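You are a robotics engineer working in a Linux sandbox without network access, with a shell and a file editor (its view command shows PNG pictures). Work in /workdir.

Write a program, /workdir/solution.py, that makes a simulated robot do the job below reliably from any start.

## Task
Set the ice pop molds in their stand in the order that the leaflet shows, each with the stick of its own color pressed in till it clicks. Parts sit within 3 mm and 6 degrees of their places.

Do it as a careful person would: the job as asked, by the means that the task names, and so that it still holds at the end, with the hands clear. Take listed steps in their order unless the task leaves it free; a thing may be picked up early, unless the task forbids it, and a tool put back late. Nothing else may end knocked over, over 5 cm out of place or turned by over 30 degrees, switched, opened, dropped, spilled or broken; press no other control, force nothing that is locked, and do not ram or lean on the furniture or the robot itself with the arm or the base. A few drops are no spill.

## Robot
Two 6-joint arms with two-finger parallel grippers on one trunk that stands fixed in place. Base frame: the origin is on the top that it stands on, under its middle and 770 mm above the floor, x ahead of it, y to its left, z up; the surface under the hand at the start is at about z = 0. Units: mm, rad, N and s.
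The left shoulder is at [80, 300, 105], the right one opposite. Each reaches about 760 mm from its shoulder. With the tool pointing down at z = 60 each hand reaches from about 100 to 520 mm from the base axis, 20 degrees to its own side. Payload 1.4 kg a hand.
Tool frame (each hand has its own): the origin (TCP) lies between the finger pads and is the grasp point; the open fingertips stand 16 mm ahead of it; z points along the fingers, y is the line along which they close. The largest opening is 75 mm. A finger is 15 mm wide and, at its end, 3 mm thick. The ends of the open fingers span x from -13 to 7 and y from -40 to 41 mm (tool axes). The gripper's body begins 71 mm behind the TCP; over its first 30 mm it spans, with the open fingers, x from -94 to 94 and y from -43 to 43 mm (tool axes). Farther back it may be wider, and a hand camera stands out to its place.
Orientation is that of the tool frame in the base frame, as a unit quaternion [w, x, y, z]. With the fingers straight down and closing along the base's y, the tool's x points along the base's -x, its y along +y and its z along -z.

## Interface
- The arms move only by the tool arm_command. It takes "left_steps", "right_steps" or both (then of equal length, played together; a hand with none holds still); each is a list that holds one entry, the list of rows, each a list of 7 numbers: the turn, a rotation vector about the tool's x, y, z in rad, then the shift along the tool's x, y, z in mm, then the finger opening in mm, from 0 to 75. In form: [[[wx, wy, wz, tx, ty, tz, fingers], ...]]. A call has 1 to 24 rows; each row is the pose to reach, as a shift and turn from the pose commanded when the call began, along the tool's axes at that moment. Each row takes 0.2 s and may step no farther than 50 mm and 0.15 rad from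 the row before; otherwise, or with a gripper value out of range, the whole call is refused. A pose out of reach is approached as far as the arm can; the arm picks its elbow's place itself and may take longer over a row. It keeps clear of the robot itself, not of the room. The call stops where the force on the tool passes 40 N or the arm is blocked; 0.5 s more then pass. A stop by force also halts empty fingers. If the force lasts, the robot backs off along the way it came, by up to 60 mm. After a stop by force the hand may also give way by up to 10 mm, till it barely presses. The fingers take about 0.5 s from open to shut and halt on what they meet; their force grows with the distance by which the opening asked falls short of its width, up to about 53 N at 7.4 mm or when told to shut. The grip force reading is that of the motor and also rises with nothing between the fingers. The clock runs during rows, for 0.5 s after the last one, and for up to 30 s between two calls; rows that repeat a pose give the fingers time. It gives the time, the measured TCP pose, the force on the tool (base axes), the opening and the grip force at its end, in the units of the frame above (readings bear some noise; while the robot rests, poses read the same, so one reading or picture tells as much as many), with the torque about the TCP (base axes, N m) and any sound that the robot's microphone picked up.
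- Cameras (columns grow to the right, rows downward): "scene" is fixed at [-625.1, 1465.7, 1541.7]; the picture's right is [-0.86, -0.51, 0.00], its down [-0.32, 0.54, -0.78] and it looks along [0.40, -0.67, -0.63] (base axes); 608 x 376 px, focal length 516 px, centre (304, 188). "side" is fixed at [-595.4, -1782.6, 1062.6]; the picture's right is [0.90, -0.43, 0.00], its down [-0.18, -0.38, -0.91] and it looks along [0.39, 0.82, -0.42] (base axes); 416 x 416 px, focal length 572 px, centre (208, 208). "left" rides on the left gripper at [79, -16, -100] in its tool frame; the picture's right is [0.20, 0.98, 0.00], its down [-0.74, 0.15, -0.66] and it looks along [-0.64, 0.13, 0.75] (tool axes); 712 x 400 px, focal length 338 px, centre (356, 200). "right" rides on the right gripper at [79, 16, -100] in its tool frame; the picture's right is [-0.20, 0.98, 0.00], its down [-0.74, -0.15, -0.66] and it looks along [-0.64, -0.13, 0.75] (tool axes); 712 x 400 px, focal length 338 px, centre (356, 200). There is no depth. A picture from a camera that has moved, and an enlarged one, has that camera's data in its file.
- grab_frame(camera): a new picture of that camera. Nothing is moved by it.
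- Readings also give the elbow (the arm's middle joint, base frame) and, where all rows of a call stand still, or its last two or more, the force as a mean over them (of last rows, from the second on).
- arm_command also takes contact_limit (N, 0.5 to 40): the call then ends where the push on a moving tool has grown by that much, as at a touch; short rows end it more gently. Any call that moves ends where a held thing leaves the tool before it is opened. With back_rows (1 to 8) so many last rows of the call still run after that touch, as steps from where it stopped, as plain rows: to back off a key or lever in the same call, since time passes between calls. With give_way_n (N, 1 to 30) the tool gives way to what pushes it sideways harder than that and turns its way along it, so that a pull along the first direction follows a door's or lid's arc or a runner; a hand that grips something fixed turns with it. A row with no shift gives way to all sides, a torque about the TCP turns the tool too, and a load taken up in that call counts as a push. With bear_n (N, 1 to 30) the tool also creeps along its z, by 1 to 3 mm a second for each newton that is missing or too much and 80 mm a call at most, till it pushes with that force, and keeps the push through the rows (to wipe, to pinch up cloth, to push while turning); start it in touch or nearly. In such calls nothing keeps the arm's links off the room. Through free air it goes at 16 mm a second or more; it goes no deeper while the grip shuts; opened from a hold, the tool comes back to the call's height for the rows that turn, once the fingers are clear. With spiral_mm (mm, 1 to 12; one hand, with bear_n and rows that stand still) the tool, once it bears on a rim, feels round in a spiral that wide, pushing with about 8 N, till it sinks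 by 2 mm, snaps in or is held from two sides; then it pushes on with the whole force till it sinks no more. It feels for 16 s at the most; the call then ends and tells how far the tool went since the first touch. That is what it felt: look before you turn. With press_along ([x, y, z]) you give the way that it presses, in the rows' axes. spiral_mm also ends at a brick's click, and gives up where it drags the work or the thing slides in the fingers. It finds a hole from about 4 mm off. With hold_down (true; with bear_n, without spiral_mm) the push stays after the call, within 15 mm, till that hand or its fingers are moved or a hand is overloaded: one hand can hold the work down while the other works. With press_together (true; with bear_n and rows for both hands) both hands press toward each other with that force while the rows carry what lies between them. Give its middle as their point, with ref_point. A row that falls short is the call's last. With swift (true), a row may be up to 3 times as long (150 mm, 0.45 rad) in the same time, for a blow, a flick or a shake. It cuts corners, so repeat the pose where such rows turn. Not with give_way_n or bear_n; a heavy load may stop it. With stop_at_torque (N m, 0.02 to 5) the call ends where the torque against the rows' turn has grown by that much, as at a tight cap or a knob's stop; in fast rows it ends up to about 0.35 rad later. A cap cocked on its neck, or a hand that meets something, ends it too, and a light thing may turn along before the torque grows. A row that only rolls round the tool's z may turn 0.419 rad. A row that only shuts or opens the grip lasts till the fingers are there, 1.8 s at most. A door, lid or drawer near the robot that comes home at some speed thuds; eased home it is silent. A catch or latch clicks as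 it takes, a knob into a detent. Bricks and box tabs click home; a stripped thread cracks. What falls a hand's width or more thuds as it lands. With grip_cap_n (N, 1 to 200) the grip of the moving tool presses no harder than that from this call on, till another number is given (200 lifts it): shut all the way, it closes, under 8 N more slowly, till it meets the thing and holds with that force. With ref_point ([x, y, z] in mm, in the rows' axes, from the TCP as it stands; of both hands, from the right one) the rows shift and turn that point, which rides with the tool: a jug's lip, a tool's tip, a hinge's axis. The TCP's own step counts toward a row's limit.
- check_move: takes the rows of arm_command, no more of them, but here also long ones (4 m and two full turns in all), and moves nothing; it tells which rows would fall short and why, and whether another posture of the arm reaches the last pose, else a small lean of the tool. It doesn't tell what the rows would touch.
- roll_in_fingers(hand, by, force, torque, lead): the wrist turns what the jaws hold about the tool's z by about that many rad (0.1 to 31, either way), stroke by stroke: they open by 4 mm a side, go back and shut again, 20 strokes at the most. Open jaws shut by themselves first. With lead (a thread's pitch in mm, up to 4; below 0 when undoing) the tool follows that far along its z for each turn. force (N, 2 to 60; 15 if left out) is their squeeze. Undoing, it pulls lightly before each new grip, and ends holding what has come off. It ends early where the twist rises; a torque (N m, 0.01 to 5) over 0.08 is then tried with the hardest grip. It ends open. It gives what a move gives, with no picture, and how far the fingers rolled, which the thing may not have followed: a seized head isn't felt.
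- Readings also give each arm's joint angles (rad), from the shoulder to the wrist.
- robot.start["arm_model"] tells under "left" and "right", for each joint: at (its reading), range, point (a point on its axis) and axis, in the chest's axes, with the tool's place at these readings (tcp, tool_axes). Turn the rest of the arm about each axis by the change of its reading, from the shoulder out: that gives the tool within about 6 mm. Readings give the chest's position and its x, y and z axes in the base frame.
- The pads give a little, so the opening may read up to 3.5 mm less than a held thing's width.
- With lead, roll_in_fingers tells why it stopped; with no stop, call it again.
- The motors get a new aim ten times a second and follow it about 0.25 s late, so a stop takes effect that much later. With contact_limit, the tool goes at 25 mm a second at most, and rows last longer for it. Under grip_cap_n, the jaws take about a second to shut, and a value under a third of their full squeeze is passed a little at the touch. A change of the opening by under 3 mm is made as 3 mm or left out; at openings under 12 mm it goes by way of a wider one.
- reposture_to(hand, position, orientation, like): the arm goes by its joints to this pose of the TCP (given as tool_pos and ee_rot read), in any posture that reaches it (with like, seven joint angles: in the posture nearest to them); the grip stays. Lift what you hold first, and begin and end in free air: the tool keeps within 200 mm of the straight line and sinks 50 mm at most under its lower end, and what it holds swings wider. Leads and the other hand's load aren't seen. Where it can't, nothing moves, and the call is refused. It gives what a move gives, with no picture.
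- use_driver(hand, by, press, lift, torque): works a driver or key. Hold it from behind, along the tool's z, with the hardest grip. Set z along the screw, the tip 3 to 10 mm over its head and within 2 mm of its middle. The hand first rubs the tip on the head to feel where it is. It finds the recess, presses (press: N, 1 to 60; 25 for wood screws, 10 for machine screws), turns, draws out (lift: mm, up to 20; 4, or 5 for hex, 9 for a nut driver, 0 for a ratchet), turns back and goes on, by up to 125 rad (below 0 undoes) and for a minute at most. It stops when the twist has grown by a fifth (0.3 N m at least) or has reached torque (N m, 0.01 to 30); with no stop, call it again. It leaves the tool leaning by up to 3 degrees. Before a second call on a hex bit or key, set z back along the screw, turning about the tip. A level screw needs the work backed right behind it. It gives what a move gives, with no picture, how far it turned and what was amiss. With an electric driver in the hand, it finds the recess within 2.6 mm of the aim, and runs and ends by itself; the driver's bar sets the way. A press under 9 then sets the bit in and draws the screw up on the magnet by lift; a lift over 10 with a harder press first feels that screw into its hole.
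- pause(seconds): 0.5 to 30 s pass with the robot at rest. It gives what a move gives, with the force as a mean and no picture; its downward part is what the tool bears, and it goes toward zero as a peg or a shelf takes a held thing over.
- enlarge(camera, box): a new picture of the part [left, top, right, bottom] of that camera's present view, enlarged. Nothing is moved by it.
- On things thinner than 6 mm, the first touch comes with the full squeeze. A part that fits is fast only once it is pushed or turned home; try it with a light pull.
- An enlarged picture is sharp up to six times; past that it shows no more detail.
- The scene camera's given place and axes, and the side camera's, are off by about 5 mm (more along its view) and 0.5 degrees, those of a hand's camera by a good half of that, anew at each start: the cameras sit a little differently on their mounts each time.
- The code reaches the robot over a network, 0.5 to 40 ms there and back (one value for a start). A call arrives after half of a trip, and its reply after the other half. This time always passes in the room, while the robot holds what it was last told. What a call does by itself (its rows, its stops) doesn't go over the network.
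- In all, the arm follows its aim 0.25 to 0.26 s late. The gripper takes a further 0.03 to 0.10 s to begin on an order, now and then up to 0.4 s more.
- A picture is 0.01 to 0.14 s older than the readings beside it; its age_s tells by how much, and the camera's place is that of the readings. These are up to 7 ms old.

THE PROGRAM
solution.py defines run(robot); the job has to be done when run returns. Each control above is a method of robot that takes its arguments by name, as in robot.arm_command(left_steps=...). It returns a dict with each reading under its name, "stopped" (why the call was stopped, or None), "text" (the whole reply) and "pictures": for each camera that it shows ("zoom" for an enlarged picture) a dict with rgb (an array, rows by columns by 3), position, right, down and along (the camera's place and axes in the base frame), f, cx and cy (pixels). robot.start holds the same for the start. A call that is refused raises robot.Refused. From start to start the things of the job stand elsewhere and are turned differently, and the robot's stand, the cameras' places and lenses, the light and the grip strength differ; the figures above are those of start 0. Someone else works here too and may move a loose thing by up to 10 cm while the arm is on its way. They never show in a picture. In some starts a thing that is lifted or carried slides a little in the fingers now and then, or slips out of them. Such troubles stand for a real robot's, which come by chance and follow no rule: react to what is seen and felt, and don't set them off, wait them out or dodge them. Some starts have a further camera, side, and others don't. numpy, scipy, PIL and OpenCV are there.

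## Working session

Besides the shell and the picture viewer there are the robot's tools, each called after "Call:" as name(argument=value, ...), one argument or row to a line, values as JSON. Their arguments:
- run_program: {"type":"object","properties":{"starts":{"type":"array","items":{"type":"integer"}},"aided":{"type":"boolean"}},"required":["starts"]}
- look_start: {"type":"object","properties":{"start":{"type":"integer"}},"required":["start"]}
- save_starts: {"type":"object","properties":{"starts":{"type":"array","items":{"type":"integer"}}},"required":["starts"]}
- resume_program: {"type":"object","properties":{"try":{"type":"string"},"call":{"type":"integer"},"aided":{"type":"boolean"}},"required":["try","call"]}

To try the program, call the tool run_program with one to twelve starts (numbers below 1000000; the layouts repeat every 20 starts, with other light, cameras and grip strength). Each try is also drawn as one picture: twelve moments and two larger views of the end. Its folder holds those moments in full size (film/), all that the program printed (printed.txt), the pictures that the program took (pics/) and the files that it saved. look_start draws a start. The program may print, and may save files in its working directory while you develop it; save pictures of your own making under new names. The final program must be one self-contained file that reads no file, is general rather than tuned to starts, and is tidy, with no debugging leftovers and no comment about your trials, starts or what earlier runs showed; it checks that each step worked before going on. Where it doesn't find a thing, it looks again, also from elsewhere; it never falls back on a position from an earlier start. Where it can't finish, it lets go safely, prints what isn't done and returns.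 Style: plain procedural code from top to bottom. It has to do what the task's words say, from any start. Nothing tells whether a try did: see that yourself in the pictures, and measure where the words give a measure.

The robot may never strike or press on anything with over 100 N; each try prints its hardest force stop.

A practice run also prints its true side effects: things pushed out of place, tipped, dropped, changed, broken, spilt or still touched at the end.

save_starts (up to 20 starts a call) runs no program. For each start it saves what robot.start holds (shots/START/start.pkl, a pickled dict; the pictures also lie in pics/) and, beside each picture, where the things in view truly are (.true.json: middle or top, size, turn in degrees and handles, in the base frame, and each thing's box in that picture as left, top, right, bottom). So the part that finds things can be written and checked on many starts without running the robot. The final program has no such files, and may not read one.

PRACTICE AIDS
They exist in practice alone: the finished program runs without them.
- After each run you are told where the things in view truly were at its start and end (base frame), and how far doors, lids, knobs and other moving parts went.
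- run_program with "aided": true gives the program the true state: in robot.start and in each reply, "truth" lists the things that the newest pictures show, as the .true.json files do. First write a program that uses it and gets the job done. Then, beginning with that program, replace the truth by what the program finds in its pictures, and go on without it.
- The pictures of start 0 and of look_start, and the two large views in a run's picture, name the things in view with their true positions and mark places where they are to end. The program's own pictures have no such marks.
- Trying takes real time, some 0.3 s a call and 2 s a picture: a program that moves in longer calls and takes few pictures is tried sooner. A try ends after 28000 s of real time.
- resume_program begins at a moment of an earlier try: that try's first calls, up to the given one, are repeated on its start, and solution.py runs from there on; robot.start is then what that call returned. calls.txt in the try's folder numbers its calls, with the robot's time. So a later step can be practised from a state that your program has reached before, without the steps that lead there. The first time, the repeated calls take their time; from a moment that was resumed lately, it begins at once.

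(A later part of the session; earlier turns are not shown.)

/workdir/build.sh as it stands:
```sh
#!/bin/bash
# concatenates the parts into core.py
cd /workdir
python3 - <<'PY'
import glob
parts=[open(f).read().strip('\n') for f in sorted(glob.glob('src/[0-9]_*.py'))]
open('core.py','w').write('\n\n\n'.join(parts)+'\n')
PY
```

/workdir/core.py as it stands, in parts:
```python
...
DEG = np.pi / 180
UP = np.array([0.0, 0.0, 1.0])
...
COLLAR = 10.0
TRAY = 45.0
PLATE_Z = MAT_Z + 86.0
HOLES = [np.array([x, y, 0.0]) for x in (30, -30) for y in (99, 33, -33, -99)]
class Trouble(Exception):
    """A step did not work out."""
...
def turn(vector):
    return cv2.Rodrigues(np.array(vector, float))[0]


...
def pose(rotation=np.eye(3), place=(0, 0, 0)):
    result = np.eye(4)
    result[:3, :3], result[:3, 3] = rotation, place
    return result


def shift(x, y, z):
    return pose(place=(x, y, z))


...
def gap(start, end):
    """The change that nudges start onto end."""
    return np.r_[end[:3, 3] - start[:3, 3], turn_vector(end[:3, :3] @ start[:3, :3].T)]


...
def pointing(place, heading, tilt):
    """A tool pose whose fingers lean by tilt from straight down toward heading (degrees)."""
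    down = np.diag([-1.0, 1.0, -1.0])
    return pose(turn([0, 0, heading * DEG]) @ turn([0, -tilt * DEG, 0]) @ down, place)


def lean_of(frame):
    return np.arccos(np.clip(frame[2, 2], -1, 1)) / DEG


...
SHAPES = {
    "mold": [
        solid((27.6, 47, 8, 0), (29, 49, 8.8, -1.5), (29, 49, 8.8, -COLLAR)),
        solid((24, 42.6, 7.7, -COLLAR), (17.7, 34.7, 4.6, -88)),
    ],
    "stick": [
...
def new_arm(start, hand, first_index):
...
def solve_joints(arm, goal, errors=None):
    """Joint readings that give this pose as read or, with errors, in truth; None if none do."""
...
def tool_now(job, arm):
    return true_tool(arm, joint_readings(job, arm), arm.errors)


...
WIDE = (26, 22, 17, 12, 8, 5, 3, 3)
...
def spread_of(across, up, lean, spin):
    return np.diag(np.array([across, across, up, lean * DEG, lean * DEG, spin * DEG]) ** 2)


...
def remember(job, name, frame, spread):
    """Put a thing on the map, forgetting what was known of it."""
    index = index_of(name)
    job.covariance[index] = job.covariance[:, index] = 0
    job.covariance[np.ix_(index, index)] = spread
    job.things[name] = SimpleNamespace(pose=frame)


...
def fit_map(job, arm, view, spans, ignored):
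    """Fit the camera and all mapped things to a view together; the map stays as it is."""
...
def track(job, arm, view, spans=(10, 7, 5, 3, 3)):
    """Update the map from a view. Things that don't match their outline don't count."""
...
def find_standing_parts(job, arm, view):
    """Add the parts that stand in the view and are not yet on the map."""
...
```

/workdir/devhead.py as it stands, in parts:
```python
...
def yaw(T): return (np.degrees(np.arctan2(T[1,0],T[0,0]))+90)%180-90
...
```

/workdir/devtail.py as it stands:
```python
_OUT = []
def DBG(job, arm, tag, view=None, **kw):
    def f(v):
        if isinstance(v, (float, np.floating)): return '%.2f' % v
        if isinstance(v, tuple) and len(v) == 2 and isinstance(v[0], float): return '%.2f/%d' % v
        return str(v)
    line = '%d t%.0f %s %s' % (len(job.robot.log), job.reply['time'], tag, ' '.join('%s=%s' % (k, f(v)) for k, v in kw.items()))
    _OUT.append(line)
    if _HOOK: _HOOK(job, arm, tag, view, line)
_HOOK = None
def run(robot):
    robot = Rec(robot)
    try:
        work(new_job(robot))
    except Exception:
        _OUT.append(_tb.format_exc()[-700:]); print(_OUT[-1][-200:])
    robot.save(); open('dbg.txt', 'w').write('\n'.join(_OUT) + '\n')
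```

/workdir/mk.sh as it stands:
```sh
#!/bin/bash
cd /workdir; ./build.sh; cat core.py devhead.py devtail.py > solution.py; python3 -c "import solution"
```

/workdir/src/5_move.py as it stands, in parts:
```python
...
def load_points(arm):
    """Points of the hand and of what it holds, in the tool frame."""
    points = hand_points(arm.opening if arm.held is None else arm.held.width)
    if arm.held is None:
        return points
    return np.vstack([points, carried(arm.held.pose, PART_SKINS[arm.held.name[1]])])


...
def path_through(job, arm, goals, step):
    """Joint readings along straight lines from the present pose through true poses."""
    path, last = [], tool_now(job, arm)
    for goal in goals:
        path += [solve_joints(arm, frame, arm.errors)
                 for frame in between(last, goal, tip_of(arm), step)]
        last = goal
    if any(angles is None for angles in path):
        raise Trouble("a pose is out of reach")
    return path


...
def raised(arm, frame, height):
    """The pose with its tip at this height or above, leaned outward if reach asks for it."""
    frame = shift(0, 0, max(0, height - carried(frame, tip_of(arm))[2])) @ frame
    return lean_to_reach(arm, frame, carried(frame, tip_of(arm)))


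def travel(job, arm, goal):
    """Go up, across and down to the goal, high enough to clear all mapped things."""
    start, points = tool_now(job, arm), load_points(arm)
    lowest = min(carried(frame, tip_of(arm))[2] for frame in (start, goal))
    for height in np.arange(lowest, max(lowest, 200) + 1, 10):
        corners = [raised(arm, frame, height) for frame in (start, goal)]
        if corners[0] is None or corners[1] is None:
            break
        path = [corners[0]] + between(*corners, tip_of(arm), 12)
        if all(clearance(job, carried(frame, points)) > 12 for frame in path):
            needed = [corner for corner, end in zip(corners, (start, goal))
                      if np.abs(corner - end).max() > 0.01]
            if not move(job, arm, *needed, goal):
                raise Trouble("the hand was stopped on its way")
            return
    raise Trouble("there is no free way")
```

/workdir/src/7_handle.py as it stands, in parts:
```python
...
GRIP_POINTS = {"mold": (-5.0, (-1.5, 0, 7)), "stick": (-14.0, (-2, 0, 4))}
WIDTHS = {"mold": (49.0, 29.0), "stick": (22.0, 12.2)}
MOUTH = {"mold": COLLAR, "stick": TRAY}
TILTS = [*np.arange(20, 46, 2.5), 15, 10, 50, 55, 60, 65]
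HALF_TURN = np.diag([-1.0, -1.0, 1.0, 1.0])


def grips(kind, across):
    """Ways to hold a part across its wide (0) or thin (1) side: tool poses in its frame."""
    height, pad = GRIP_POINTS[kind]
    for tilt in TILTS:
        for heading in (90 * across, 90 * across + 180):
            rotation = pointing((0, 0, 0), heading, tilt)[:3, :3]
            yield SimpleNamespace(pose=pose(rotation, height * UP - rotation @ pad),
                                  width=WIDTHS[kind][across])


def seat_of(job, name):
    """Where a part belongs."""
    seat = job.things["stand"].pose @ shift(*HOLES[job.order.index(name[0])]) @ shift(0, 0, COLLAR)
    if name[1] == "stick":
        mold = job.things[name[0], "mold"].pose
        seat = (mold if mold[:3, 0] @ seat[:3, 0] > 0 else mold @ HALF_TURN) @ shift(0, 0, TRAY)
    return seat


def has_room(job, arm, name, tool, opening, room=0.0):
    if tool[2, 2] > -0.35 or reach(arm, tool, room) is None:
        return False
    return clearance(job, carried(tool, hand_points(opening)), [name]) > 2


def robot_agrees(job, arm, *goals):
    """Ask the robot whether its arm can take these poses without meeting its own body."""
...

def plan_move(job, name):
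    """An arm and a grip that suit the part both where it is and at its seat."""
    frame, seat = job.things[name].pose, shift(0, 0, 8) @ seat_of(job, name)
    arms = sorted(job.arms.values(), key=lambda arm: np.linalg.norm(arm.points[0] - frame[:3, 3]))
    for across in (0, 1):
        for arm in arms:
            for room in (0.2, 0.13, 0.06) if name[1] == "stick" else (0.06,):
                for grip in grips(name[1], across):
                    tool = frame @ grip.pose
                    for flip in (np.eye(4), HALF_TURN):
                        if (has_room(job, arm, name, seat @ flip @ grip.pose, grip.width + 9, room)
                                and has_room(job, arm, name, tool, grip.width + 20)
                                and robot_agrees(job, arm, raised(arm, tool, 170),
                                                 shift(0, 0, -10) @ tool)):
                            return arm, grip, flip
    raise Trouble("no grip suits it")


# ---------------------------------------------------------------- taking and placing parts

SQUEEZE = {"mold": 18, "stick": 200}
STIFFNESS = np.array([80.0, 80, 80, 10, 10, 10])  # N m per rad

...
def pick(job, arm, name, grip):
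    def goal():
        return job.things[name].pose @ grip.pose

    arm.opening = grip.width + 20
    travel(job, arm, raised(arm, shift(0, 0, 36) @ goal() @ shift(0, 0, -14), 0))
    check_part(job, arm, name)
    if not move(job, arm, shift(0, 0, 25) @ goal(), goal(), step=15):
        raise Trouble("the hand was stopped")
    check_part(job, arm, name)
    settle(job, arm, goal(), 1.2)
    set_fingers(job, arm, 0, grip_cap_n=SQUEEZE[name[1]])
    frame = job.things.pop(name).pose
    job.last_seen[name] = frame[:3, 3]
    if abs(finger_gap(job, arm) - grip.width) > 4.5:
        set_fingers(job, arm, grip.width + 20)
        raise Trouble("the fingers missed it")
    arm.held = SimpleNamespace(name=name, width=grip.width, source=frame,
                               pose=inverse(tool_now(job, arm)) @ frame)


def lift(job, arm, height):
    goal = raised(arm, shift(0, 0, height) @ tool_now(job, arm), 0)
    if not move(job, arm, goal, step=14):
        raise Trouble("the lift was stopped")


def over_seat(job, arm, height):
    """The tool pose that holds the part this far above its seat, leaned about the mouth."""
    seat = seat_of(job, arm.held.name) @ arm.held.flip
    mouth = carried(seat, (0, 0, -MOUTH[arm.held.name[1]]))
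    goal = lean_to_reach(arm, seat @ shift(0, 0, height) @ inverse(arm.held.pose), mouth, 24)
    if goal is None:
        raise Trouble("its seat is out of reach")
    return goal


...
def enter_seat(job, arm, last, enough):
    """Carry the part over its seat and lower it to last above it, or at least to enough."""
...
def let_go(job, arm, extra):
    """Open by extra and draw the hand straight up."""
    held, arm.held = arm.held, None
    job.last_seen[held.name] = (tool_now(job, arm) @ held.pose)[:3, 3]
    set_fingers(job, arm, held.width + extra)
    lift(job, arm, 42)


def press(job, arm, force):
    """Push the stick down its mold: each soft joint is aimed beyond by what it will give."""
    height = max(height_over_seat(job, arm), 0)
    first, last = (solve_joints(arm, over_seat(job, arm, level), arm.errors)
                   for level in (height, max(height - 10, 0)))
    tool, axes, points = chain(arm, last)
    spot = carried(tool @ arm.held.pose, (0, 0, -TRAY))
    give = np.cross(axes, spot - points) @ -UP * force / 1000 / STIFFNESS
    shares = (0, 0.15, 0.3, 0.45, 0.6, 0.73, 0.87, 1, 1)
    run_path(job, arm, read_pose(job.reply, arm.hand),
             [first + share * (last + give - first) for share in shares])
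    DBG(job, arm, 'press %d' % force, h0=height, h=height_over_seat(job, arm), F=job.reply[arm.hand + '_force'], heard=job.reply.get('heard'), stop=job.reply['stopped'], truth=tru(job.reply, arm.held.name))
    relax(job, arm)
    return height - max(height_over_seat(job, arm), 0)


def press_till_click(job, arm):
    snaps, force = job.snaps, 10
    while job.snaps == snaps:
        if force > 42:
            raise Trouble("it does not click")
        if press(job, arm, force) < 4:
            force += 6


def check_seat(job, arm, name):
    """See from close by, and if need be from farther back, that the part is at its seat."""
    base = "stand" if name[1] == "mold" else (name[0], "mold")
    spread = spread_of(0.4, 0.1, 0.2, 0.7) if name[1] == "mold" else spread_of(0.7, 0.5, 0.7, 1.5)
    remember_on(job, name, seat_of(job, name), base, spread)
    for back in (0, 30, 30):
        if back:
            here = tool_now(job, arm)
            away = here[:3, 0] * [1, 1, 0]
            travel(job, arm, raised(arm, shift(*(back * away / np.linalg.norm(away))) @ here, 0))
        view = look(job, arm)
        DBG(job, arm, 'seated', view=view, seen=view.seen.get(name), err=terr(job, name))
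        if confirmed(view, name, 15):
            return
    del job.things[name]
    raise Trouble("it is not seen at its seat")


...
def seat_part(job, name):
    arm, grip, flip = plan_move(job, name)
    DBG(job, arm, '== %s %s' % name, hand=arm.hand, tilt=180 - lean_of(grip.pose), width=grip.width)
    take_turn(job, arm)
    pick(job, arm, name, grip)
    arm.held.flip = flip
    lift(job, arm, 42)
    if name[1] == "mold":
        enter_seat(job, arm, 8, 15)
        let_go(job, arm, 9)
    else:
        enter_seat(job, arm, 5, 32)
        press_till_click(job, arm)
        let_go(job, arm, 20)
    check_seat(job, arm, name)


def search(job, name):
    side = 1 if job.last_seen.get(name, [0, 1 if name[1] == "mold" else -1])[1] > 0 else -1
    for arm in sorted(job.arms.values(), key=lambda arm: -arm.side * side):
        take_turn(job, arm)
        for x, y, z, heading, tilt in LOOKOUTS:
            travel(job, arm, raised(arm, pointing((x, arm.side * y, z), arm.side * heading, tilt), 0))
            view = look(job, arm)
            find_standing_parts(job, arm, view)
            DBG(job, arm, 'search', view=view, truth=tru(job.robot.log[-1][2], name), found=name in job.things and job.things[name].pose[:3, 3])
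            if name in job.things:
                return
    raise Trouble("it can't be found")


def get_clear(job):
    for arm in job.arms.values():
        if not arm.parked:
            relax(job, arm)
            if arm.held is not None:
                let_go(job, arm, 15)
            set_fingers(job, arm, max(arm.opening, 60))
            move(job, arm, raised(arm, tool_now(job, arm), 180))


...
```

View /workdir/start0/pics/000_scene.png

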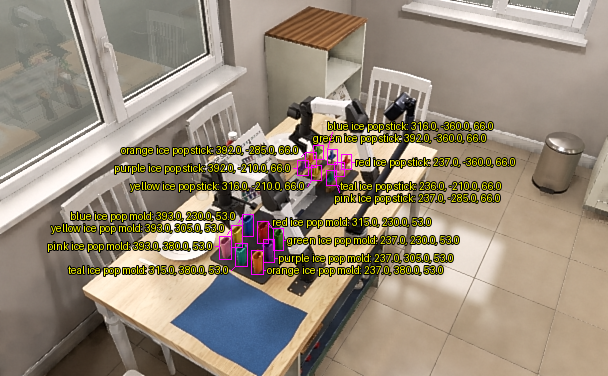

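```bash
cd /workdir && cat freeze.py e1.py rep.py calls.py; ls runs; cat runs/014_start2/dbg.txt | cut -c1-200 | tail -30; nproc
```

```text
# freeze.py RUN CALL EXPERIMENT.py : solution.py = core + the job as it was at that call + experiment(job)
import sys,os,subprocess,pickle,base64,zlib
run,call,exp=sys.argv[1:4]
open('/tmp/post.py','w').write('''
import pickle
job=G['job']; n=len(job.robot.log); job.robot=None; job.reply=None
for t in job.things.values():
    for k in list(vars(t)):
        if k=='view': delattr(t,k)
pickle.dump(job,open('/tmp/job.pkl','wb')); print('frozen at call',n)
''')
subprocess.run(['python3','rep.py',run],env=dict(os.environ,STOP=call,POST='/tmp/post.py'))
blob=base64.b64encode(zlib.compress(open('/tmp/job.pkl','rb').read())).decode()
subprocess.run('./mk.sh')
open('solution.py','a').write('\n'+open(exp).read()+f'''
def run(robot):
    import base64, zlib
    robot = Rec(robot)
    job = _pickle.loads(zlib.decompress(base64.b64decode({blob!r})))
    job.robot, job.reply = robot, robot.start
    try:
        experiment(job)
    except Exception:
        _OUT.append(_tb.format_exc()[-700:]); print(_OUT[-1][-300:])
    robot.save(); open('dbg.txt', 'w').write('\\n'.join(_OUT) + '\\n')
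''')
def experiment(job):
    arm = job.arms['right']; name = arm.held.name
    def tr(n): t = tru(job.reply, n); return np.r_[t[0], t[1], t[2]]
    def say(tag): DBG(job, arm, tag, h=height_over_seat(job, arm), rel=tr(name) - tr((name[0], 'mold')), mold=tr((name[0], 'mold')), F=job.reply['right_force'], snaps=job.snaps)
    relax(job, arm); job.robot.grab_frame(camera='right'); say('start')
    for spin, force in ((4, 10), (0, 14), (0, 16), (0, 16), (0, 20), (-4, 20), (-4, 20), (-2, 20), (0, 26)):
        arm.held.pose = arm.held.pose @ pose(turn([0, 0, spin * DEG]))
        press(job, arm, force); say('  rel')
        if job.snaps: break
# replay a recorded run offline:  rep.py RUN [pattern ...] -> draws the views whose debug line matches
import sys,glob,pickle,cv2,re,importlib.util,os,numpy as np
run=sys.argv[1]; run=glob.glob(f'/workdir/runs/*{run}*')[-1]
pat=sys.argv[2] if len(sys.argv)>2 else None
src=os.environ.get('SRC',run+'/solution.py')
spec=importlib.util.spec_from_file_location('sol',src); S=importlib.util.module_from_spec(spec); spec.loader.exec_module(S)
start,log=pickle.load(open(run+'/log.pkl','rb'))
files={c:sorted((f for f in glob.glob(f'{run}/pics/*_{c}.png') if '/000_' not in f),key=lambda f:int(os.path.basename(f).split('_')[0])) for c in ('left','right','scene','side','zoom')}
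class End(BaseException): pass
class Replay:
    class Refused(Exception): pass
    def __init__(s): s.start=start; s.i=0; s.n={c:0 for c in files}
    def __getattr__(s,name):
        def call(**kw):
            if s.i>=len(log): raise End()
            n,k,r=log[s.i]; s.i+=1
            if n!=name: print('DIVERGED at',s.i,n,name); raise End()
            if isinstance(r,tuple): raise s.Refused(r[1])
            r=dict(r)
            if r.get('pictures'):
                r['pictures']={c:dict(p) for c,p in r['pictures'].items()}
                for c,p in r['pictures'].items():
                    p['rgb']=cv2.imread(files[c][s.n[c]])[...,::-1].copy(); s.n[c]+=1
            return r
        return call
ims=[]
def draw(job,arm,view,line):
    im=np.ascontiguousarray(view.image.astype(np.uint8)[...,::-1])
    def dots(pix,ok,col):
        for p,o in zip(pix,ok): cv2.circle(im,tuple(np.round(np.clip(p,-1e4,1e4)*8).astype(int).tolist()),6,col if o else (0,0,255),-1,cv2.LINE_AA,3)
    for n,(pts,nor,off,clear) in S.measure_things(job,view,view.camera,{n:t.pose for n,t in job.things.items()},3).items():
        dots(S.project(view,view.camera,pts),clear&(np.abs(off)<1.6),(0,255,0) if n=='stand' else (255,255,255))
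    if arm.held is not None and hasattr(view,'fingers'):
        for h in S.part_hulls(view,view.mount,arm.held.name,arm.held.pose,True): cv2.polylines(im,[np.round(h).astype(np.int32)],True,(255,255,0),1)
    im=np.ascontiguousarray(im[::-1,::-1]); cv2.rectangle(im,(0,0),(712,18),(0,0,0),-1); cv2.putText(im,line[:90],(2,13),0,0.45,(255,255,255),1)
    return im
def hook(job,arm,tag,view,line):
    if os.environ.get('V'): print(line)
    if pat and view is not None and re.search(pat,line): ims.append(draw(job,arm,view,line))
    if os.environ.get('STOP') and len(job.robot.log)>=int(os.environ['STOP']):
        G['job']=job;G['arm']=arm;G['view']=view; raise End()
G={}
S._HOOK=hook; S.Rec.save=lambda s:None
os.chdir('/tmp')
try: S.run(Replay())
except End: pass
if ims:
    ims=ims[-int(os.environ.get('N',6)):]; cols=2 if len(ims)<=6 else 3
    while len(ims)%cols: ims.append(np.zeros_like(ims[0]))
    cv2.imwrite('/workdir/v/a.png',np.vstack([np.hstack(ims[k:k+cols]) for k in range(0,len(ims),cols)]))
if os.environ.get('POST'): exec(open(os.environ['POST']).read())
import sys,glob,pickle,numpy as np
run=glob.glob(f'/workdir/runs/*{sys.argv[1]}*')[-1]
start,log=pickle.load(open(run+'/log.pkl','rb'))
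a=int(sys.argv[2]); b=int(sys.argv[3]) if len(sys.argv)>3 else len(log)
for i,(n,k,r) in list(enumerate(log,1))[a-1 if a>0 else a:b]:
    if isinstance(r,tuple): print(i,n,r); continue
    if n=='arm_command':
        h='left' if 'left_steps' in k else 'right'; rows=k[h+'_steps'][0]
        print(i,'t',r['time'],h[0],len(rows),np.round(rows[-1],1).tolist(),'->',r[h+'_tool_pos'],'F',r[h+'_force'],'w',r[h+'_gripper_width'],r.get('heard',''),(r['stopped'] or '')[:150],'OUT' if 'out of reach' in r['text'] else '')
    else: print(i,n,k)
002_start1
003_start0
004_start1
005_start3
006_start1
006_start6
007_start1
008_start1
008_start4
009_start1
010_start1
010_start2
010_start3
011_start2
012_start2
013_start2
014_start2
015_start2
016_start2
017_start2
018_start2
019_start2
020_start2
021_start2
022_start2
023_start2
024_start2
149 t167 check seen=1.00/132 err=[-1.8  2.2 -0.3]
156 t176 held share=0.98 swing=0 change=[-1.5 -0.1  1.6 -0.2  0.3  0.2]
160 t180 entered h=-14.16 err=[-0.9  2.1 -0.9]
161 t181 lowered h=8.76 err=[0.1 1.9 1. ]
164 t183 seated seen=1.00/44 err=[-0.3  2.8 -0.7]
165 t183 == teal mold hand=left tilt=20.00 width=49.00
167 t186 check seen=1.00/85 err=[-2.   1.5  0.1]
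169 t188 check seen=0.84/132 err=[-2.   1.5  0.1]
174 t195 held share=1.00 swing=0 change=[-1.1 -0.8  2.  -0.4 -0.   0.7]
177 t198 entered h=-13.86 err=[-0.9  2.2 -0.8]
178 t200 lowered h=9.74 err=[ 0.4  2.3 -1.2]
181 t202 seated seen=1.00/44 err=[-0.2  2.2 -0.9]
203 t202 == red stick hand=right tilt=32.50 width=12.20
206 t210 check seen=0.98/65 err=[-1.4  3.   0.1]
208 t212 check seen=0.93/59 err=[-1.8  3.1 -0.1]
211 t215 !! red stick there is no free way stop=None at=[ 235.4 -356.2  118.9] truth=([231.0, -358.0, 107.0], -90.0, 5, [52.0, 162.0])
216 t220 !! red stick there is no free way stop=None at=[ 226.2 -352.8  159.3] truth=([236.0, -360.0, 66.0], -90.0, 1, [13.0, 119.0])
pose(job.reply, arm.hand), path_through(job, arm, goals, step))
                                                              ~~~~~~~~~~~~^^^^^^^^^^^^^^^^^^^^^^^
  File "solution.py", line 903, in path_through
    for frame in between(last, goal, tip_of(arm), step)]
                 ~~~~~~~^^^^^^^^^^^^^^^^^^^^^^^^^^^^^^^
  File "solution.py", line 851, in between
    way, twist = carried(end, pivot) - carried(start, pivot), gap(start, end)[3:]
                 ~~~~~~~^^^^^^^^^^^^
  File "solution.py", line 65, in carried
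    return np.asarray(points, float) @ frame[:3, :3].T + frame[:3, 3]
                                       ~~~~~^^^^^^^^
TypeError: 'NoneType' object is not subscriptable

2
```

```bash
cd /workdir && ./mk.sh && cat > t18.py <<'EOF'
import pickle, numpy as np, core as S
from core import *
start=pickle.load(open('shots/2/start.pkl','rb'))
arm=new_arm(start,'right',24)
print(arm.limits)
src=dict(red=(237,-360),orange=(392,-285),yellow=(316,-210),green=(392,-360),teal=(236,-210),blue=(316,-360),purple=(392,-210),pink=(237,-285))
for k,(c,xy) in enumerate(src.items()):
    seat=shift(*(np.array([325,10,PLATE_Z+COLLAR+TRAY])+HOLES[k]))
    frame=shift(*xy,119)
    if c not in('red','teal','orange','blue'): continue
    print(c)
    for heading in (0,15,25,35):
        line=''
        for tilt in (20,25,30,35,40,45):
            R=pointing((0,0,0),heading,tilt)[:3,:3]
            g=pose(R,-14*UP-R@np.array([-2,0,4]))
            out=[]
            for T in (frame@g, shift(0,0,8)@seat@g, shift(0,0,70)@seat@g):
                a=solve_joints(arm,T,arm.errors)
                out.append(' -- /--' if a is None else '%.2f/%.1f'%(a[2],a[3]))
            line+=' |%d '%tilt+' '.join(out)
        print(heading,line)
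EOF
python3 t18.py
```

```text
[[-2.58309  3.01942]
 [-1.53589  2.05949]
 [ 0.03491  3.05433]
 [-1.53589  1.53589]
 [ 0.03491  3.10669]
 [-2.05949  2.05949]]
red
0  |20 2.26/1.0  -- /--  -- /-- |25 2.32/1.0  -- /--  -- /-- |30 2.37/1.0  -- /--  -- /-- |35 2.43/0.9 0.65/1.4  -- /-- |40 2.49/0.9 0.84/1.2  -- /-- |45 2.54/0.8 0.98/1.1  -- /--
15  |20 2.24/1.1  -- /--  -- /-- |25 2.29/1.0  -- /--  -- /-- |30 2.34/1.0 0.72/1.3  -- /-- |35 2.39/1.0 0.94/1.1  -- /-- |40 2.43/1.0 1.11/0.9 0.65/1.3 |45 2.48/0.9 1.25/0.8 0.90/1.1
25  |20 2.23/1.1  -- /--  -- /-- |25 2.27/1.1 0.53/1.4  -- /-- |30 2.31/1.1 0.84/1.2  -- /-- |35 2.35/1.1 1.05/1.0 0.50/1.4 |40 2.38/1.1 1.22/0.8 0.84/1.1 |45 2.42/1.1 1.37/0.7 1.05/0.9
35  |20 2.21/1.2  -- /--  -- /-- |25 2.24/1.2 0.63/1.3  -- /-- |30 2.27/1.1 0.92/1.1  -- /-- |35 2.30/1.1 1.12/0.9 0.66/1.2 |40 2.33/1.2 1.29/0.7 0.94/1.0 |45 2.35/1.2 1.44/0.6 1.15/0.8
orange
0  |20 1.83/0.9 0.82/1.4  -- /-- |25 1.92/0.8 0.97/1.3  -- /-- |30 2.02/0.7 1.10/1.2 0.59/1.6 |35 2.12/0.6 1.21/1.1 0.81/1.4 |40 2.21/0.5 1.32/1.0 0.97/1.3 |45 2.31/0.3 1.42/0.9 1.10/1.2
15  |20 1.82/0.9 0.91/1.3  -- /-- |25 1.92/0.8 1.08/1.2 0.53/1.6 |30 2.01/0.7 1.23/1.0 0.82/1.4 |35 2.11/0.6 1.36/0.9 1.01/1.2 |40 2.20/0.5 1.48/0.8 1.17/1.1 |45 2.29/0.4 1.59/0.7 1.31/0.9
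25  |20 1.81/0.9 0.95/1.3  -- /-- |25 1.90/0.8 1.13/1.1 0.64/1.5 |30 1.99/0.7 1.28/1.0 0.90/1.3 |35 2.08/0.6 1.42/0.8 1.10/1.1 |40 2.17/0.5 1.55/0.7 1.26/1.0 |45 2.26/0.4 1.67/0.6 1.40/0.8
35  |20 1.79/1.0 0.98/1.2  -- /-- |25 1.87/0.9 1.16/1.1 0.71/1.4 |30 1.96/0.8 1.32/0.9 0.96/1.2 |35 2.04/0.7 1.46/0.8 1.15/1.0 |40 2.12/0.6 1.60/0.6 1.31/0.9 |45 2.20/0.5 1.72/0.5 1.46/0.7
teal
0  |20 2.23/1.0  -- /--  -- /-- |25 2.28/1.0 0.61/1.5  -- /-- |30 2.34/1.0 0.77/1.4  -- /-- |35 2.39/0.9 0.90/1.3  -- /-- |40 2.45/0.9 1.01/1.2 0.33/1.7 |45 2.50/0.8 1.11/1.1 0.65/1.5
15  |20 2.24/1.0 0.59/1.5  -- /-- |25 2.30/1.0 0.82/1.3  -- /-- |30 2.36/0.9 0.99/1.2  -- /-- |35 2.43/0.8 1.13/1.1 0.67/1.4 |40 2.49/0.8 1.26/1.0 0.88/1.3 |45 2.55/0.7 1.37/0.8 1.05/1.1
25  |20 2.24/1.0 0.68/1.4  -- /-- |25 2.31/0.9 0.91/1.2  -- /-- |30 2.37/0.9 1.08/1.1 0.56/1.5 |35 2.44/0.8 1.23/1.0 0.84/1.3 |40 2.50/0.8 1.37/0.8 1.04/1.1 |45 2.56/0.7 1.49/0.7 1.20/0.9
35  |20 2.24/1.0 0.74/1.4  -- /-- |25 2.31/1.0 0.97/1.2  -- /-- |30 2.37/0.9 1.15/1.0 0.70/1.3 |35 2.43/0.8 1.31/0.9 0.95/1.2 |40 2.50/0.8 1.45/0.7 1.14/1.0 |45 2.56/0.7 1.57/0.6 1.30/0.8
blue
0  |20 2.07/0.9 1.11/1.3 0.58/1.7 |25 2.15/0.8 1.20/1.3 0.76/1.6 |30 2.22/0.8 1.28/1.2 0.89/1.5 |35 2.30/0.7 1.36/1.1 1.01/1.4 |40 2.38/0.6 1.44/1.0 1.12/1.3 |45 2.46/0.5 1.51/1.0 1.21/1.2
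15  |20 2.05/1.0 1.17/1.3 0.72/1.6 |25 2.12/0.9 1.29/1.1 0.90/1.4 |30 2.19/0.8 1.40/1.0 1.06/1.3 |35 2.26/0.7 1.50/0.9 1.19/1.2 |40 2.33/0.7 1.60/0.8 1.31/1.1 |45 2.40/0.6 1.70/0.7 1.42/1.0
25  |20 2.03/1.0 1.21/1.2 0.78/1.5 |25 2.09/0.9 1.34/1.1 0.97/1.4 |30 2.16/0.9 1.46/1.0 1.13/1.2 |35 2.22/0.8 1.57/0.8 1.27/1.1 |40 2.28/0.8 1.68/0.7 1.40/1.0 |45 2.34/0.7 1.78/0.6 1.52/0.8
35  |20 2.01/1.0 1.23/1.2 0.82/1.5 |25 2.06/1.0 1.37/1.0 1.02/1.3 |30 2.11/1.0 1.50/0.9 1.18/1.2 |35 2.16/0.9 1.62/0.8 1.33/1.0 |40 2.21/0.9 1.74/0.6 1.46/0.9 |45 2.26/0.8 1.85/0.5 1.59/0.8
```

```bash
cd /workdir && python3 - <<'EOF'
import re
p='src/7_handle.py'; s=open(p).read()
a=s.index('WIDTHS = {'); b=s.index('def seat_of')
s=s[:a]+'''MOUTH = {"mold": COLLAR, "stick": TRAY}
# Turns of the fingers against the part's wide side, and how much less each is liked.
ASKEW = {"mold": {0: 0, 90: 30}, "stick": {0: 0, 25: 8, -25: 8, 90: 40}}
HALF_TURN = np.diag([-1.0, -1.0, 1.0, 1.0])


def grips(kind):
    """Ways to hold a part, the best first: tool poses in its frame, and the width held."""
    height, pad = GRIP_POINTS[kind]
    found = []
    for askew, cost in ASKEW[kind].items():
        for tilt in np.arange(10, 66, 2.5):
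            for heading in (askew, askew + 180):
                rotation = pointing((0, 0, 0), heading, tilt)[:3, :3]
                found.append(SimpleNamespace(
                    pose=pose(rotation, height * UP - rotation @ pad),
                    width=np.ptp(SHAPES[kind][0] @ rotation[:, 1]),
                    cost=cost + max(tilt - 20, 4 * (20 - tilt))))
    return sorted(found, key=lambda grip: grip.cost)


'''+s[b:]
a=s.index('def plan_move'); b=s.index('# ---------------------------------------------------------------- taking and')
s=s[:a]+'''def plan_move(job, name):
    """An arm and a grip that suit the part both where it is and at its seat."""
    frame, seat = job.things[name].pose, shift(0, 0, 8) @ seat_of(job, name)
    arms = sorted(job.arms.values(), key=lambda arm: np.linalg.norm(arm.points[0] - frame[:3, 3]))
    for room in (0.3, 0.18, 0.06) if name[1] == "stick" else (0.06,):
        for grip in grips(name[1]):
            tool = frame @ grip.pose
            for arm in arms:
                for flip in (np.eye(4), HALF_TURN):
                    if (has_room(job, arm, name, seat @ flip @ grip.pose, grip.width + 9, room)
                            and has_room(job, arm, name, tool, grip.width + 20)
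                            and robot_agrees(job, arm, raised(arm, tool, 230),
                                             shift(0, 0, -10) @ tool)):
                        return arm, grip, flip
    raise Trouble("no grip suits it")


'''+s[b:]
s=s.replace('''    arm.held = SimpleNamespace(name=name, width=grip.width, source=frame,
''','''    arm.held = SimpleNamespace(name=name, width=grip.width, source=frame, snaps=job.snaps,
''')
s=s.replace('''def over_seat(job, arm, height):
    """The tool pose that holds the part this far above its seat, leaned about the mouth."""
    seat = seat_of(job, arm.held.name) @ arm.held.flip
''','''def over_seat(job, arm, height, twist=0):
    """The tool pose that holds the part this far above its seat, leaned about the mouth."""
    seat = seat_of(job, arm.held.name) @ arm.held.flip @ pose(turn(twist * DEG * UP))
''')
s=s.replace('def press(job, arm, force):','def press(job, arm, force, twist):')
s=s.replace('over_seat(job, arm, level), arm.errors)','over_seat(job, arm, level, twist), arm.errors)')
s=s.replace("'press %d' % force, h0","'press %d %d' % (force, twist), h0")
a=s.index('def press_till_click'); b=s.index('def check_seat')
s=s[:a]+'''def press_till_click(job, arm):
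    for force, twist in PRESSES:
        while job.snaps == arm.held.snaps and press(job, arm, force, twist) > 4:
            pass
    if job.snaps == arm.held.snaps:
        raise Trouble("it does not click")


'''+s[b:]
s=s.replace('''STIFFNESS = np''','''PRESSES = [(10, 0), (16, 0), (22, 0), (22, 4), (22, -4), (28, 0), (28, 7), (28, -7), (34, 0)]
STIFFNESS = np''')
s=s.replace('''    arm.held.flip = flip
    lift(job, arm, 42)
    if name[1] == "mold":
        enter_seat(job, arm, 8, 15)
        let_go(job, arm, 9)
    else:
        enter_seat(job, arm, 5, 32)
        press_till_click(job, arm)
''','''    arm.held.flip = flip
    if name[1] == "mold":
        lift(job, arm, 42)
        enter_seat(job, arm, 8, 15)
        let_go(job, arm, 9)
    else:
        if np.linalg.norm(gap(arm.held.source, seat_of(job, name))[:3] * [2, 2, 1]) > 35:
            lift(job, arm, 42)
            enter_seat(job, arm, 5, 32)
        press_till_click(job, arm)
''')
s=s.replace('''            find_standing_parts(job, arm, view)
            DBG(job, arm, 'search\'''','''            find_standing_parts(job, arm, view)
            if name not in job.things and name[1] == "stick":
                for height in (0, 14, 27):
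                    remember(job, name, seat_of(job, name) @ shift(0, 0, height), spread_of(3, 6, 4, 5))
                    share, count = fit_map(job, arm, view, WIDE[3:], ()).seen.get(name, (0, 0))
                    if share > 0.75 and count > 25:
                        track(job, arm, view, WIDE[3:])
                        break
                    del job.things[name]
            DBG(job, arm, 'search\'''')
s=s.replace("tilt=180 - lean_of(grip.pose), width=grip.width","tilt=180 - lean_of(grip.pose), askew=yaw(grip.pose), width=grip.width")
s=s.replace('''                        get_clear(job)
''','''                        try:
                            get_clear(job)
                        except Trouble as trouble:
                            DBG(job, arm, '!!! clear %s' % trouble)
''')
open(p,'w').write(s)
p='src/5_move.py'; s=open(p).read()
s=s.replace('''    path, last = [], tool_now(job, arm)
    for goal in goals:
''','''    path, last = [], tool_now(job, arm)
    for goal in goals:
        if goal is None:
            raise Trouble("a pose is out of reach")
''')
s=s.replace('''    start, points = tool_now(job, arm), load_points(arm)
''','''    if goal is None:
        raise Trouble("a pose is out of reach")
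    start, points = tool_now(job, arm), load_points(arm)
''')
open(p,'w').write(s)
EOF
./mk.sh; python3 - <<'EOF'
import pickle
start,log=pickle.load(open('/workdir/runs/014_start2/log.pkl','rb'))
for n,k,r in log:
    if n=='grab_frame': print({a:(b if a not in('pictures','truth') else '..') for a,b in r.items()}); break
for n,k,r in log:
    if n=='check_move': print(r); break
print(set(str(r.get('heard')) for n,k,r in log if isinstance(r,dict)))
EOF
```

```text
{'stopped': None, 'text': 'taken', 'taken': '', 'truth': '..', 'pictures': '..'}
{'stopped': None, 'text': 'every row is in reach', 'every row is in reach': '', 'truth': [{'name': 'red ice pop mold', 'centre': [315.0, 230.0, 53.0], 'size': [49.0, 29.0, 88.0], 'yaw': -90.0, 'tilt': 0, 'foot_top_z': [9.0, 97.0]}, {'name': 'orange ice pop mold', 'centre': [237.0, 380.0, 53.0], 'size': [49.0, 29.0, 88.0], 'yaw': -90.0, 'tilt': 0, 'foot_top_z': [9.0, 97.0]}, {'name': 'yellow ice pop mold', 'centre': [393.0, 305.0, 53.0], 'size': [49.0, 29.0, 88.0], 'yaw': -90.0, 'tilt': 0, 'foot_top_z': [9.0, 97.0]}, {'name': 'green ice pop mold', 'centre': [237.0, 230.0, 53.0], 'size': [49.0, 29.0, 88.0], 'yaw': -90.0, 'tilt': 0, 'foot_top_z': [9.0, 97.0]}, {'name': 'teal ice pop mold', 'centre': [315.0, 380.0, 53.0], 'size': [49.0, 29.0, 88.0], 'yaw': -90.0, 'tilt': 0, 'foot_top_z': [9.0, 97.0]}, {'name': 'blue ice pop mold', 'centre': [393.0, 230.0, 53.0], 'size': [49.0, 29.0, 88.0], 'yaw': -90.0, 'tilt': 0, 'foot_top_z': [9.0, 97.0]}, {'name': 'purple ice pop mold', 'centre': [237.0, 305.0, 53.0], 'size': [49.0, 29.0, 88.0], 'yaw': -90.0, 'tilt': 0, 'foot_top_z': [9.0, 97.0]}, {'name': 'pink ice pop mold', 'centre': [393.0, 380.0, 53.0], 'size': [49.0, 29.0, 88.0], 'yaw': -90.0, 'tilt': 0, 'foot_top_z': [9.0, 97.0]}, {'name': 'red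 ice pop stick', 'centre': [237.0, -360.0, 66.0], 'size': [53.0, 33.0, 106.0], 'yaw': -90.0, 'tilt': 0, 'foot_top_z': [13.0, 119.0]}, {'name': 'orange ice pop stick', 'centre': [392.0, -285.0, 66.0], 'size': [53.0, 33.0, 106.0], 'yaw': -90.0, 'tilt': 1, 'foot_top_z': [13.0, 119.0]}, {'name': 'yellow ice pop stick', 'centre': [316.0, -210.0, 66.0], 'size': [53.0, 33.0, 106.0], 'yaw': -90.0, 'tilt': 1, 'foot_top_z': [13.0, 119.0]}, {'name': 'green ice pop stick', 'centre': [392.0, -360.0, 66.0], 'size': [53.0, 33.0, 106.0], 'yaw': -90.0, 'tilt': 1, 'foot_top_z': [13.0, 119.0]}, {'name': 'teal ice pop stick', 'centre': [236.0, -210.0, 66.0], 'size': [53.0, 33.0, 106.0], 'yaw': -90.0, 'tilt': 1, 'foot_top_z': [13.0, 119.0]}, {'name': 'blue ice pop stick', 'centre': [316.0, -360.0, 66.0], 'size': [53.0, 33.0, 106.0], 'yaw': -90.0, 'tilt': 1, 'foot_top_z': [13.0, 119.0]}, {'name': 'purple ice pop stick', 'centre': [392.0, -210.0, 66.0], 'size': [53.0, 33.0, 106.0], 'yaw': -90.0, 'tilt': 1, 'foot_top_z': [13.0, 119.0]}, {'name': 'pink ice pop stick', 'centre': [237.0, -285.0, 66.0], 'size': [53.0, 33.0, 106.0], 'yaw': -90.0, 'tilt': 0, 'foot_top_z': [13.0, 119.0]}], 'pictures': {}}
{'None'}
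```

Call:
run_program(
  starts=[2],
  aided=true,
)

```text
start 2: the program ran to its end; ended at 486 s after 394 calls; force stops 0; side effects: none; picture: runs/025_start2/film.png
truly, at the start (base frame, mm): red ice pop mold middle [315.0, 230.0, 53.0], turned -90.0 degrees; orange ice pop mold middle [237.0, 380.0, 53.0], turned -90.0 degrees; yellow ice pop mold middle [393.0, 305.0, 53.0], turned -90.0 degrees; green ice pop mold middle [237.0, 230.0, 53.0], turned -90.0 degrees; teal ice pop mold middle [315.0, 380.0, 53.0], turned -90.0 degrees; blue ice pop mold middle [393.0, 230.0, 53.0], turned -90.0 degrees; purple ice pop mold middle [237.0, 305.0, 53.0], turned -90.0 degrees; pink ice pop mold middle [393.0, 380.0, 53.0], turned -90.0 degrees; red ice pop stick middle [237.0, -360.0, 66.0], turned -90.0 degrees; orange ice pop stick middle [392.0, -285.0, 66.0], turned -90.0 degrees; yellow ice pop stick middle [316.0, -210.0, 66.0], turned -90.0 degrees; green ice pop stick middle [392.0, -360.0, 66.0], turned -90.0 degrees; teal ice pop stick middle [236.0, -210.0, 66.0], turned -90.0 degrees; blue ice pop stick middle [316.0, -360.0, 66.0], turned -90.0 degrees; purple ice pop stick middle [392.0, -210.0, 66.0], turned -90.0 degrees; pink ice pop stick middle [237.0, -285.0, 66.0], turned -90.0 degrees
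truly, at the end (base frame, mm): red ice pop mold middle [355.0, 109.0, 61.0], turned -92.0 degrees; orange ice pop mold middle [355.0, 44.0, 61.0], turned -90.0 degrees; yellow ice pop mold middle [354.0, -22.0, 61.0], turned -90.0 degrees; green ice pop mold middle [354.0, -89.0, 61.0], turned -91.0 degrees; teal ice pop mold middle [295.0, 109.0, 61.0], turned -91.0 degrees; blue ice pop mold middle [294.0, 44.0, 61.0], turned -89.0 degrees; purple ice pop mold middle [294.0, -22.0, 61.0], turned -90.0 degrees; pink ice pop mold middle [296.0, -89.0, 61.0], turned -90.0 degrees; red ice pop stick middle [355.0, 108.0, 97.0], turned -92.0 degrees; orange ice pop stick middle [355.0, 44.0, 97.0], turned -89.0 degrees; yellow ice pop stick middle [354.0, -21.0, 96.0], turned -89.0 degrees; green ice pop stick middle [354.0, -88.0, 97.0], turned -90.0 degrees; teal ice pop stick middle [295.0, 108.0, 96.0], turned -91.0 degrees; blue ice pop stick middle [294.0, 44.0, 96.0], turned -88.0 degrees; purple ice pop stick middle [294.0, -21.0, 97.0], turned -91.0 degrees; pink ice pop stick middle [296.0, -88.0, 97.0], turned -90.0 degrees
not done: []
```

```bash
cd /workdir && grep -v ' check \| seated seen=1' runs/025_start2/dbg.txt | cut -c1-190 | sed -n '1,400p' | awk '/== red stick/{f=1} f||/!!/'
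```

```text
167 t186 == red stick hand=right tilt=35.00 askew=25.00 width=22.19
178 t200 held share=0.94 swing=0 change=[ 0.3  0.5  2.3 -0.3 -1.6 -0.4]
183 t205 entered h=-13.54 err=[ 3.1  5.  -2.3]
184 t207 lowered h=1.01 err=[ 1.1  4.1 -3.7]
185 t209 press 10 0 h0=1.01 h=-4.57 F=[-3.3, -5.1, 5.1] heard=snap stop=None truth=([355.0, 108.0, 97.0], -92.0, 0, [44.0, 150.0])
189 t213 seated seen=0.98/61 err=[ 0.2  3.5 -1.1]
190 t213 == orange stick hand=right tilt=35.00 askew=0.00 width=22.00
201 t227 held share=0.96 swing=0 change=[ 0.2 -0.1  2.2  0.6 -1.3 -0.1]
203 t229 entered h=-16.12 err=[ 3.   2.6 -1.8]
204 t230 lowered h=4.10 err=[ 2.   1.6 -2.6]
205 t233 press 10 0 h0=4.10 h=-2.80 F=[0.9, -0.8, 9.6] heard=snap stop=None truth=([355.0, 44.0, 97.0], -89.0, 0, [44.0, 150.0])
209 t236 seated seen=0.78/59 err=[ 0.1  3.4 -1.1]
210 t236 == yellow stick hand=right tilt=27.50 askew=0.00 width=22.00
220 t247 held share=0.94 swing=0 change=[-0.3  0.4  2.1  0.1  0.2 -0.6]
222 t250 entered h=-14.27 err=[ 1.2  3.4 -1.7]
223 t251 lowered h=25.36 err=[ 0.3  2.5 -3. ]
225 t254 press 10 0 h0=26.28 h=24.53 F=[0.4, 0.2, 14.2] heard=None stop=None truth=([354.0, -23.0, 125.0], -89.0, 2, [71.0, 178.0])
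227 t257 press 16 0 h0=25.76 h=19.74 F=[-0.9, -1.2, 16.5] heard=None stop=None truth=([353.0, -23.0, 120.0], -89.0, 1, [67.0, 174.0])
229 t261 press 16 0 h0=20.34 h=14.31 F=[-0.3, -0.2, 17.0] heard=None stop=None truth=([353.0, -22.0, 115.0], -89.0, 2, [61.0, 169.0])
231 t264 press 16 0 h0=14.41 h=9.33 F=[-1.2, -1.2, 18.0] heard=None stop=None truth=([353.0, -22.0, 110.0], -89.0, 1, [56.0, 164.0])
233 t268 press 16 0 h0=9.84 h=4.54 F=[0.7, -1.0, 16.5] heard=None stop=None truth=([354.0, -22.0, 105.0], -89.0, 1, [52.0, 159.0])
235 t271 press 16 0 h0=4.73 h=3.29 F=[0.4, -2.7, 16.9] heard=None stop=None truth=([354.0, -22.0, 104.0], -89.0, 2, [50.0, 158.0])
237 t275 press 22 0 h0=4.51 h=-4.35 F=[-0.7, -2.1, 19.8] heard=None stop=None truth=([354.0, -21.0, 98.0], -89.0, 1, [44.0, 151.0])
239 t279 press 22 0 h0=0 h=-5.97 F=[0.1, -1.8, 20.3] heard=snap stop=None truth=([354.0, -22.0, 96.0], -89.0, 1, [43.0, 150.0])
243 t282 seated seen=0.81/54 err=[-0.   3.1 -1.3]
244 t282 == green stick hand=right tilt=22.50 askew=0.00 width=22.00
253 t293 held share=0.94 swing=0 change=[-0.3 -0.4  0.7 -0.1  0.   0.2]
256 t297 entered h=-16.39 err=[ 0.3  3.6 -0.6]
257 t298 lowered h=26.53 err=[ 0.1  3.8 -1.6]
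259 t301 press 10 0 h0=27.02 h=25.53 F=[-0.9, -1.2, 13.0] heard=None stop=None truth=([355.0, -90.0, 125.0], -90.0, 1, [71.0, 178.0])
261 t304 press 16 0 h0=26.42 h=22.00 F=[-2.0, -1.5, 16.3] heard=None stop=None truth=([356.0, -90.0, 121.0], -90.0, 1, [68.0, 175.0])
263 t308 press 16 0 h0=21.75 h=18.12 F=[0.1, -0.6, 16.8] heard=None stop=None truth=([355.0, -90.0, 117.0], -90.0, 1, [64.0, 171.0])
265 t311 press 22 0 h0=18.36 h=3.90 F=[0.4, -2.6, 18.8] heard=None stop=None truth=([355.0, -89.0, 103.0], -90.0, 1, [50.0, 157.0])
267 t315 press 22 0 h0=4.16 h=-3.04 F=[1.1, -1.6, 19.4] heard=snap stop=None truth=([355.0, -89.0, 97.0], -90.0, 1, [43.0, 150.0])
272 t318 == teal stick hand=right tilt=30.00 askew=25.00 width=22.19
282 t329 held share=0.95 swing=0 change=[ 0.6  0.4  1.1  0.5  0.  -0.1]
285 t332 entered h=-13.19 err=[ 1.9  3.9 -1. ]
286 t334 lowered h=0.70 err=[ 0.6  3.3 -1.1]
287 t336 press 10 0 h0=0.70 h=-0.86 F=[1.3, 4.7, 11.7] heard=None stop=None truth=([295.0, 108.0, 98.0], -97.0, 1, [45.0, 151.0])
289 t340 press 16 0 h0=0.21 h=-2.34 F=[0.6, -1.7, 14.2] heard=None stop=None truth=([295.0, 108.0, 98.0], -98.0, 1, [44.0, 151.0])
291 t343 press 22 0 h0=0.56 h=-4.12 F=[1.2, -3.7, 19.0] heard=None stop=None truth=([295.0, 108.0, 98.0], -98.0, 0, [44.0, 151.0])
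293 t347 press 22 4 h0=0 h=-6.23 F=[1.0, 0.2, 19.8] heard=None stop=None truth=([294.0, 109.0, 97.0], -95.0, 0, [44.0, 151.0])
295 t351 press 22 -4 h0=0 h=-5.58 F=[3.3, 2.5, 22.5] heard=None stop=None truth=([295.0, 108.0, 98.0], -100.0, 1, [45.0, 151.0])
297 t355 press 28 0 h0=0 h=-11.70 F=[3.0, -1.2, 26.7] heard=None stop=None truth=([295.0, 109.0, 98.0], -98.0, 0, [45.0, 151.0])
299 t359 press 28 7 h0=0 h=-13.82 F=[1.3, -1.7, 27.5] heard=snap stop=None truth=([295.0, 109.0, 96.0], -92.0, 0, [43.0, 149.0])
303 t363 seated seen=0.76/42 err=[-0.1  3.6 -0.1]
304 t363 == blue stick hand=right tilt=25.00 askew=25.00 width=22.19
315 t378 held share=0.91 swing=0 change=[-1.   0.5  2.9  0.3  0.2  0.5]
318 t380 entered h=-17.07 err=[ 1.3  4.  -2.6]
319 t382 lowered h=4.85 err=[ 1.6  3.7 -2.7]
320 t384 press 10 0 h0=4.85 h=3.55 F=[-2.4, -3.7, 7.5] heard=None stop=None truth=([294.0, 42.0, 104.0], -92.0, 0, [50.0, 157.0])
322 t388 press 16 0 h0=5.25 h=2.90 F=[1.5, 0.0, 15.9] heard=None stop=None truth=([294.0, 42.0, 104.0], -92.0, 0, [50.0, 157.0])
324 t391 press 22 0 h0=4.68 h=-4.32 F=[-0.2, -0.5, 19.8] heard=None stop=None truth=([295.0, 43.0, 98.0], -92.0, 1, [44.0, 151.0])
326 t395 press 22 0 h0=0 h=-5.79 F=[0.9, 1.0, 20.9] heard=None stop=None truth=([294.0, 43.0, 98.0], -92.0, 0, [44.0, 151.0])
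328 t399 press 22 4 h0=0 h=-7.62 F=[1.3, 1.6, 22.0] heard=snap stop=None truth=([295.0, 43.0, 96.0], -88.0, 0, [43.0, 149.0])
333 t402 == purple stick hand=right tilt=27.50 askew=0.00 width=22.00
342 t414 held share=0.95 swing=0 change=[ 0.5 -0.6  0.4  0.3 -0.3 -0.2]
344 t416 entered h=-17.04 err=[ 0.5  2.  -0.4]
345 t417 lowered h=27.22 err=[ 1.1  2.9 -1.1]
347 t420 press 10 0 h0=27.46 h=25.43 F=[1.0, 0.1, 13.4] heard=None stop=None truth=([295.0, -23.0, 124.0], -89.0, 1, [70.0, 177.0])
349 t424 press 16 0 h0=27.58 h=19.34 F=[-0.4, -0.7, 15.6] heard=None stop=None truth=([296.0, -22.0, 118.0], -89.0, 1, [65.0, 172.0])
351 t427 press 16 0 h0=19.85 h=11.23 F=[-0.9, -0.2, 14.6] heard=None stop=None truth=([296.0, -21.0, 110.0], -89.0, 1, [56.0, 164.0])
353 t431 press 16 0 h0=11.65 h=2.69 F=[0.3, -0.4, 15.4] heard=None stop=None truth=([296.0, -22.0, 102.0], -89.0, 2, [48.0, 156.0])
355 t434 press 16 0 h0=2.99 h=0.24 F=[3.2, 1.1, 15.3] heard=None stop=None truth=([295.0, -21.0, 99.0], -90.0, 2, [45.0, 153.0])
357 t438 press 22 0 h0=0.67 h=-2.87 F=[-0.3, -1.8, 20.7] heard=None stop=None truth=([295.0, -22.0, 98.0], -90.0, 2, [44.0, 151.0])
359 t441 press 22 4 h0=0.32 h=-4.21 F=[-1.1, 0.0, 21.8] heard=None stop=None truth=([295.0, -22.0, 97.0], -86.0, 1, [44.0, 151.0])
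361 t445 press 22 -4 h0=0 h=-5.93 F=[0.7, -1.5, 22.2] heard=None stop=None truth=([295.0, -21.0, 97.0], -93.0, 1, [44.0, 151.0])
363 t448 press 28 0 h0=0 h=-8.80 F=[-1.0, -3.7, 28.0] heard=snap stop=None truth=([295.0, -21.0, 97.0], -90.0, 2, [43.0, 151.0])
368 t452 == pink stick hand=right tilt=22.50 askew=0.00 width=22.00
377 t462 held share=1.00 swing=0 change=[ 1.1 -0.  -0.2  1.2  0.3 -0.1]
380 t465 entered h=-14.97 err=[ 0.4  2.4 -1. ]
381 t467 lowered h=26.82 err=[-0.2  2.9 -1.2]
383 t470 press 10 0 h0=27.55 h=25.24 F=[-0.4, 1.2, 15.4] heard=None stop=None truth=([296.0, -89.0, 123.0], -90.0, 1, [70.0, 177.0])
385 t473 press 16 0 h0=25.96 h=23.68 F=[-1.7, -2.3, 19.3] heard=None stop=None truth=([295.0, -90.0, 123.0], -90.0, 2, [70.0, 177.0])
387 t477 press 22 0 h0=25.57 h=3.00 F=[0.9, 1.1, 14.1] heard=None stop=None truth=([297.0, -88.0, 102.0], -91.0, 2, [48.0, 155.0])
389 t480 press 22 0 h0=3.16 h=-2.96 F=[1.0, -1.1, 21.2] heard=snap stop=None truth=([296.0, -88.0, 97.0], -90.0, 2, [43.0, 151.0])
393 t484 seated seen=0.98/56 err=[ 0.7  2.6 -0.2]
```

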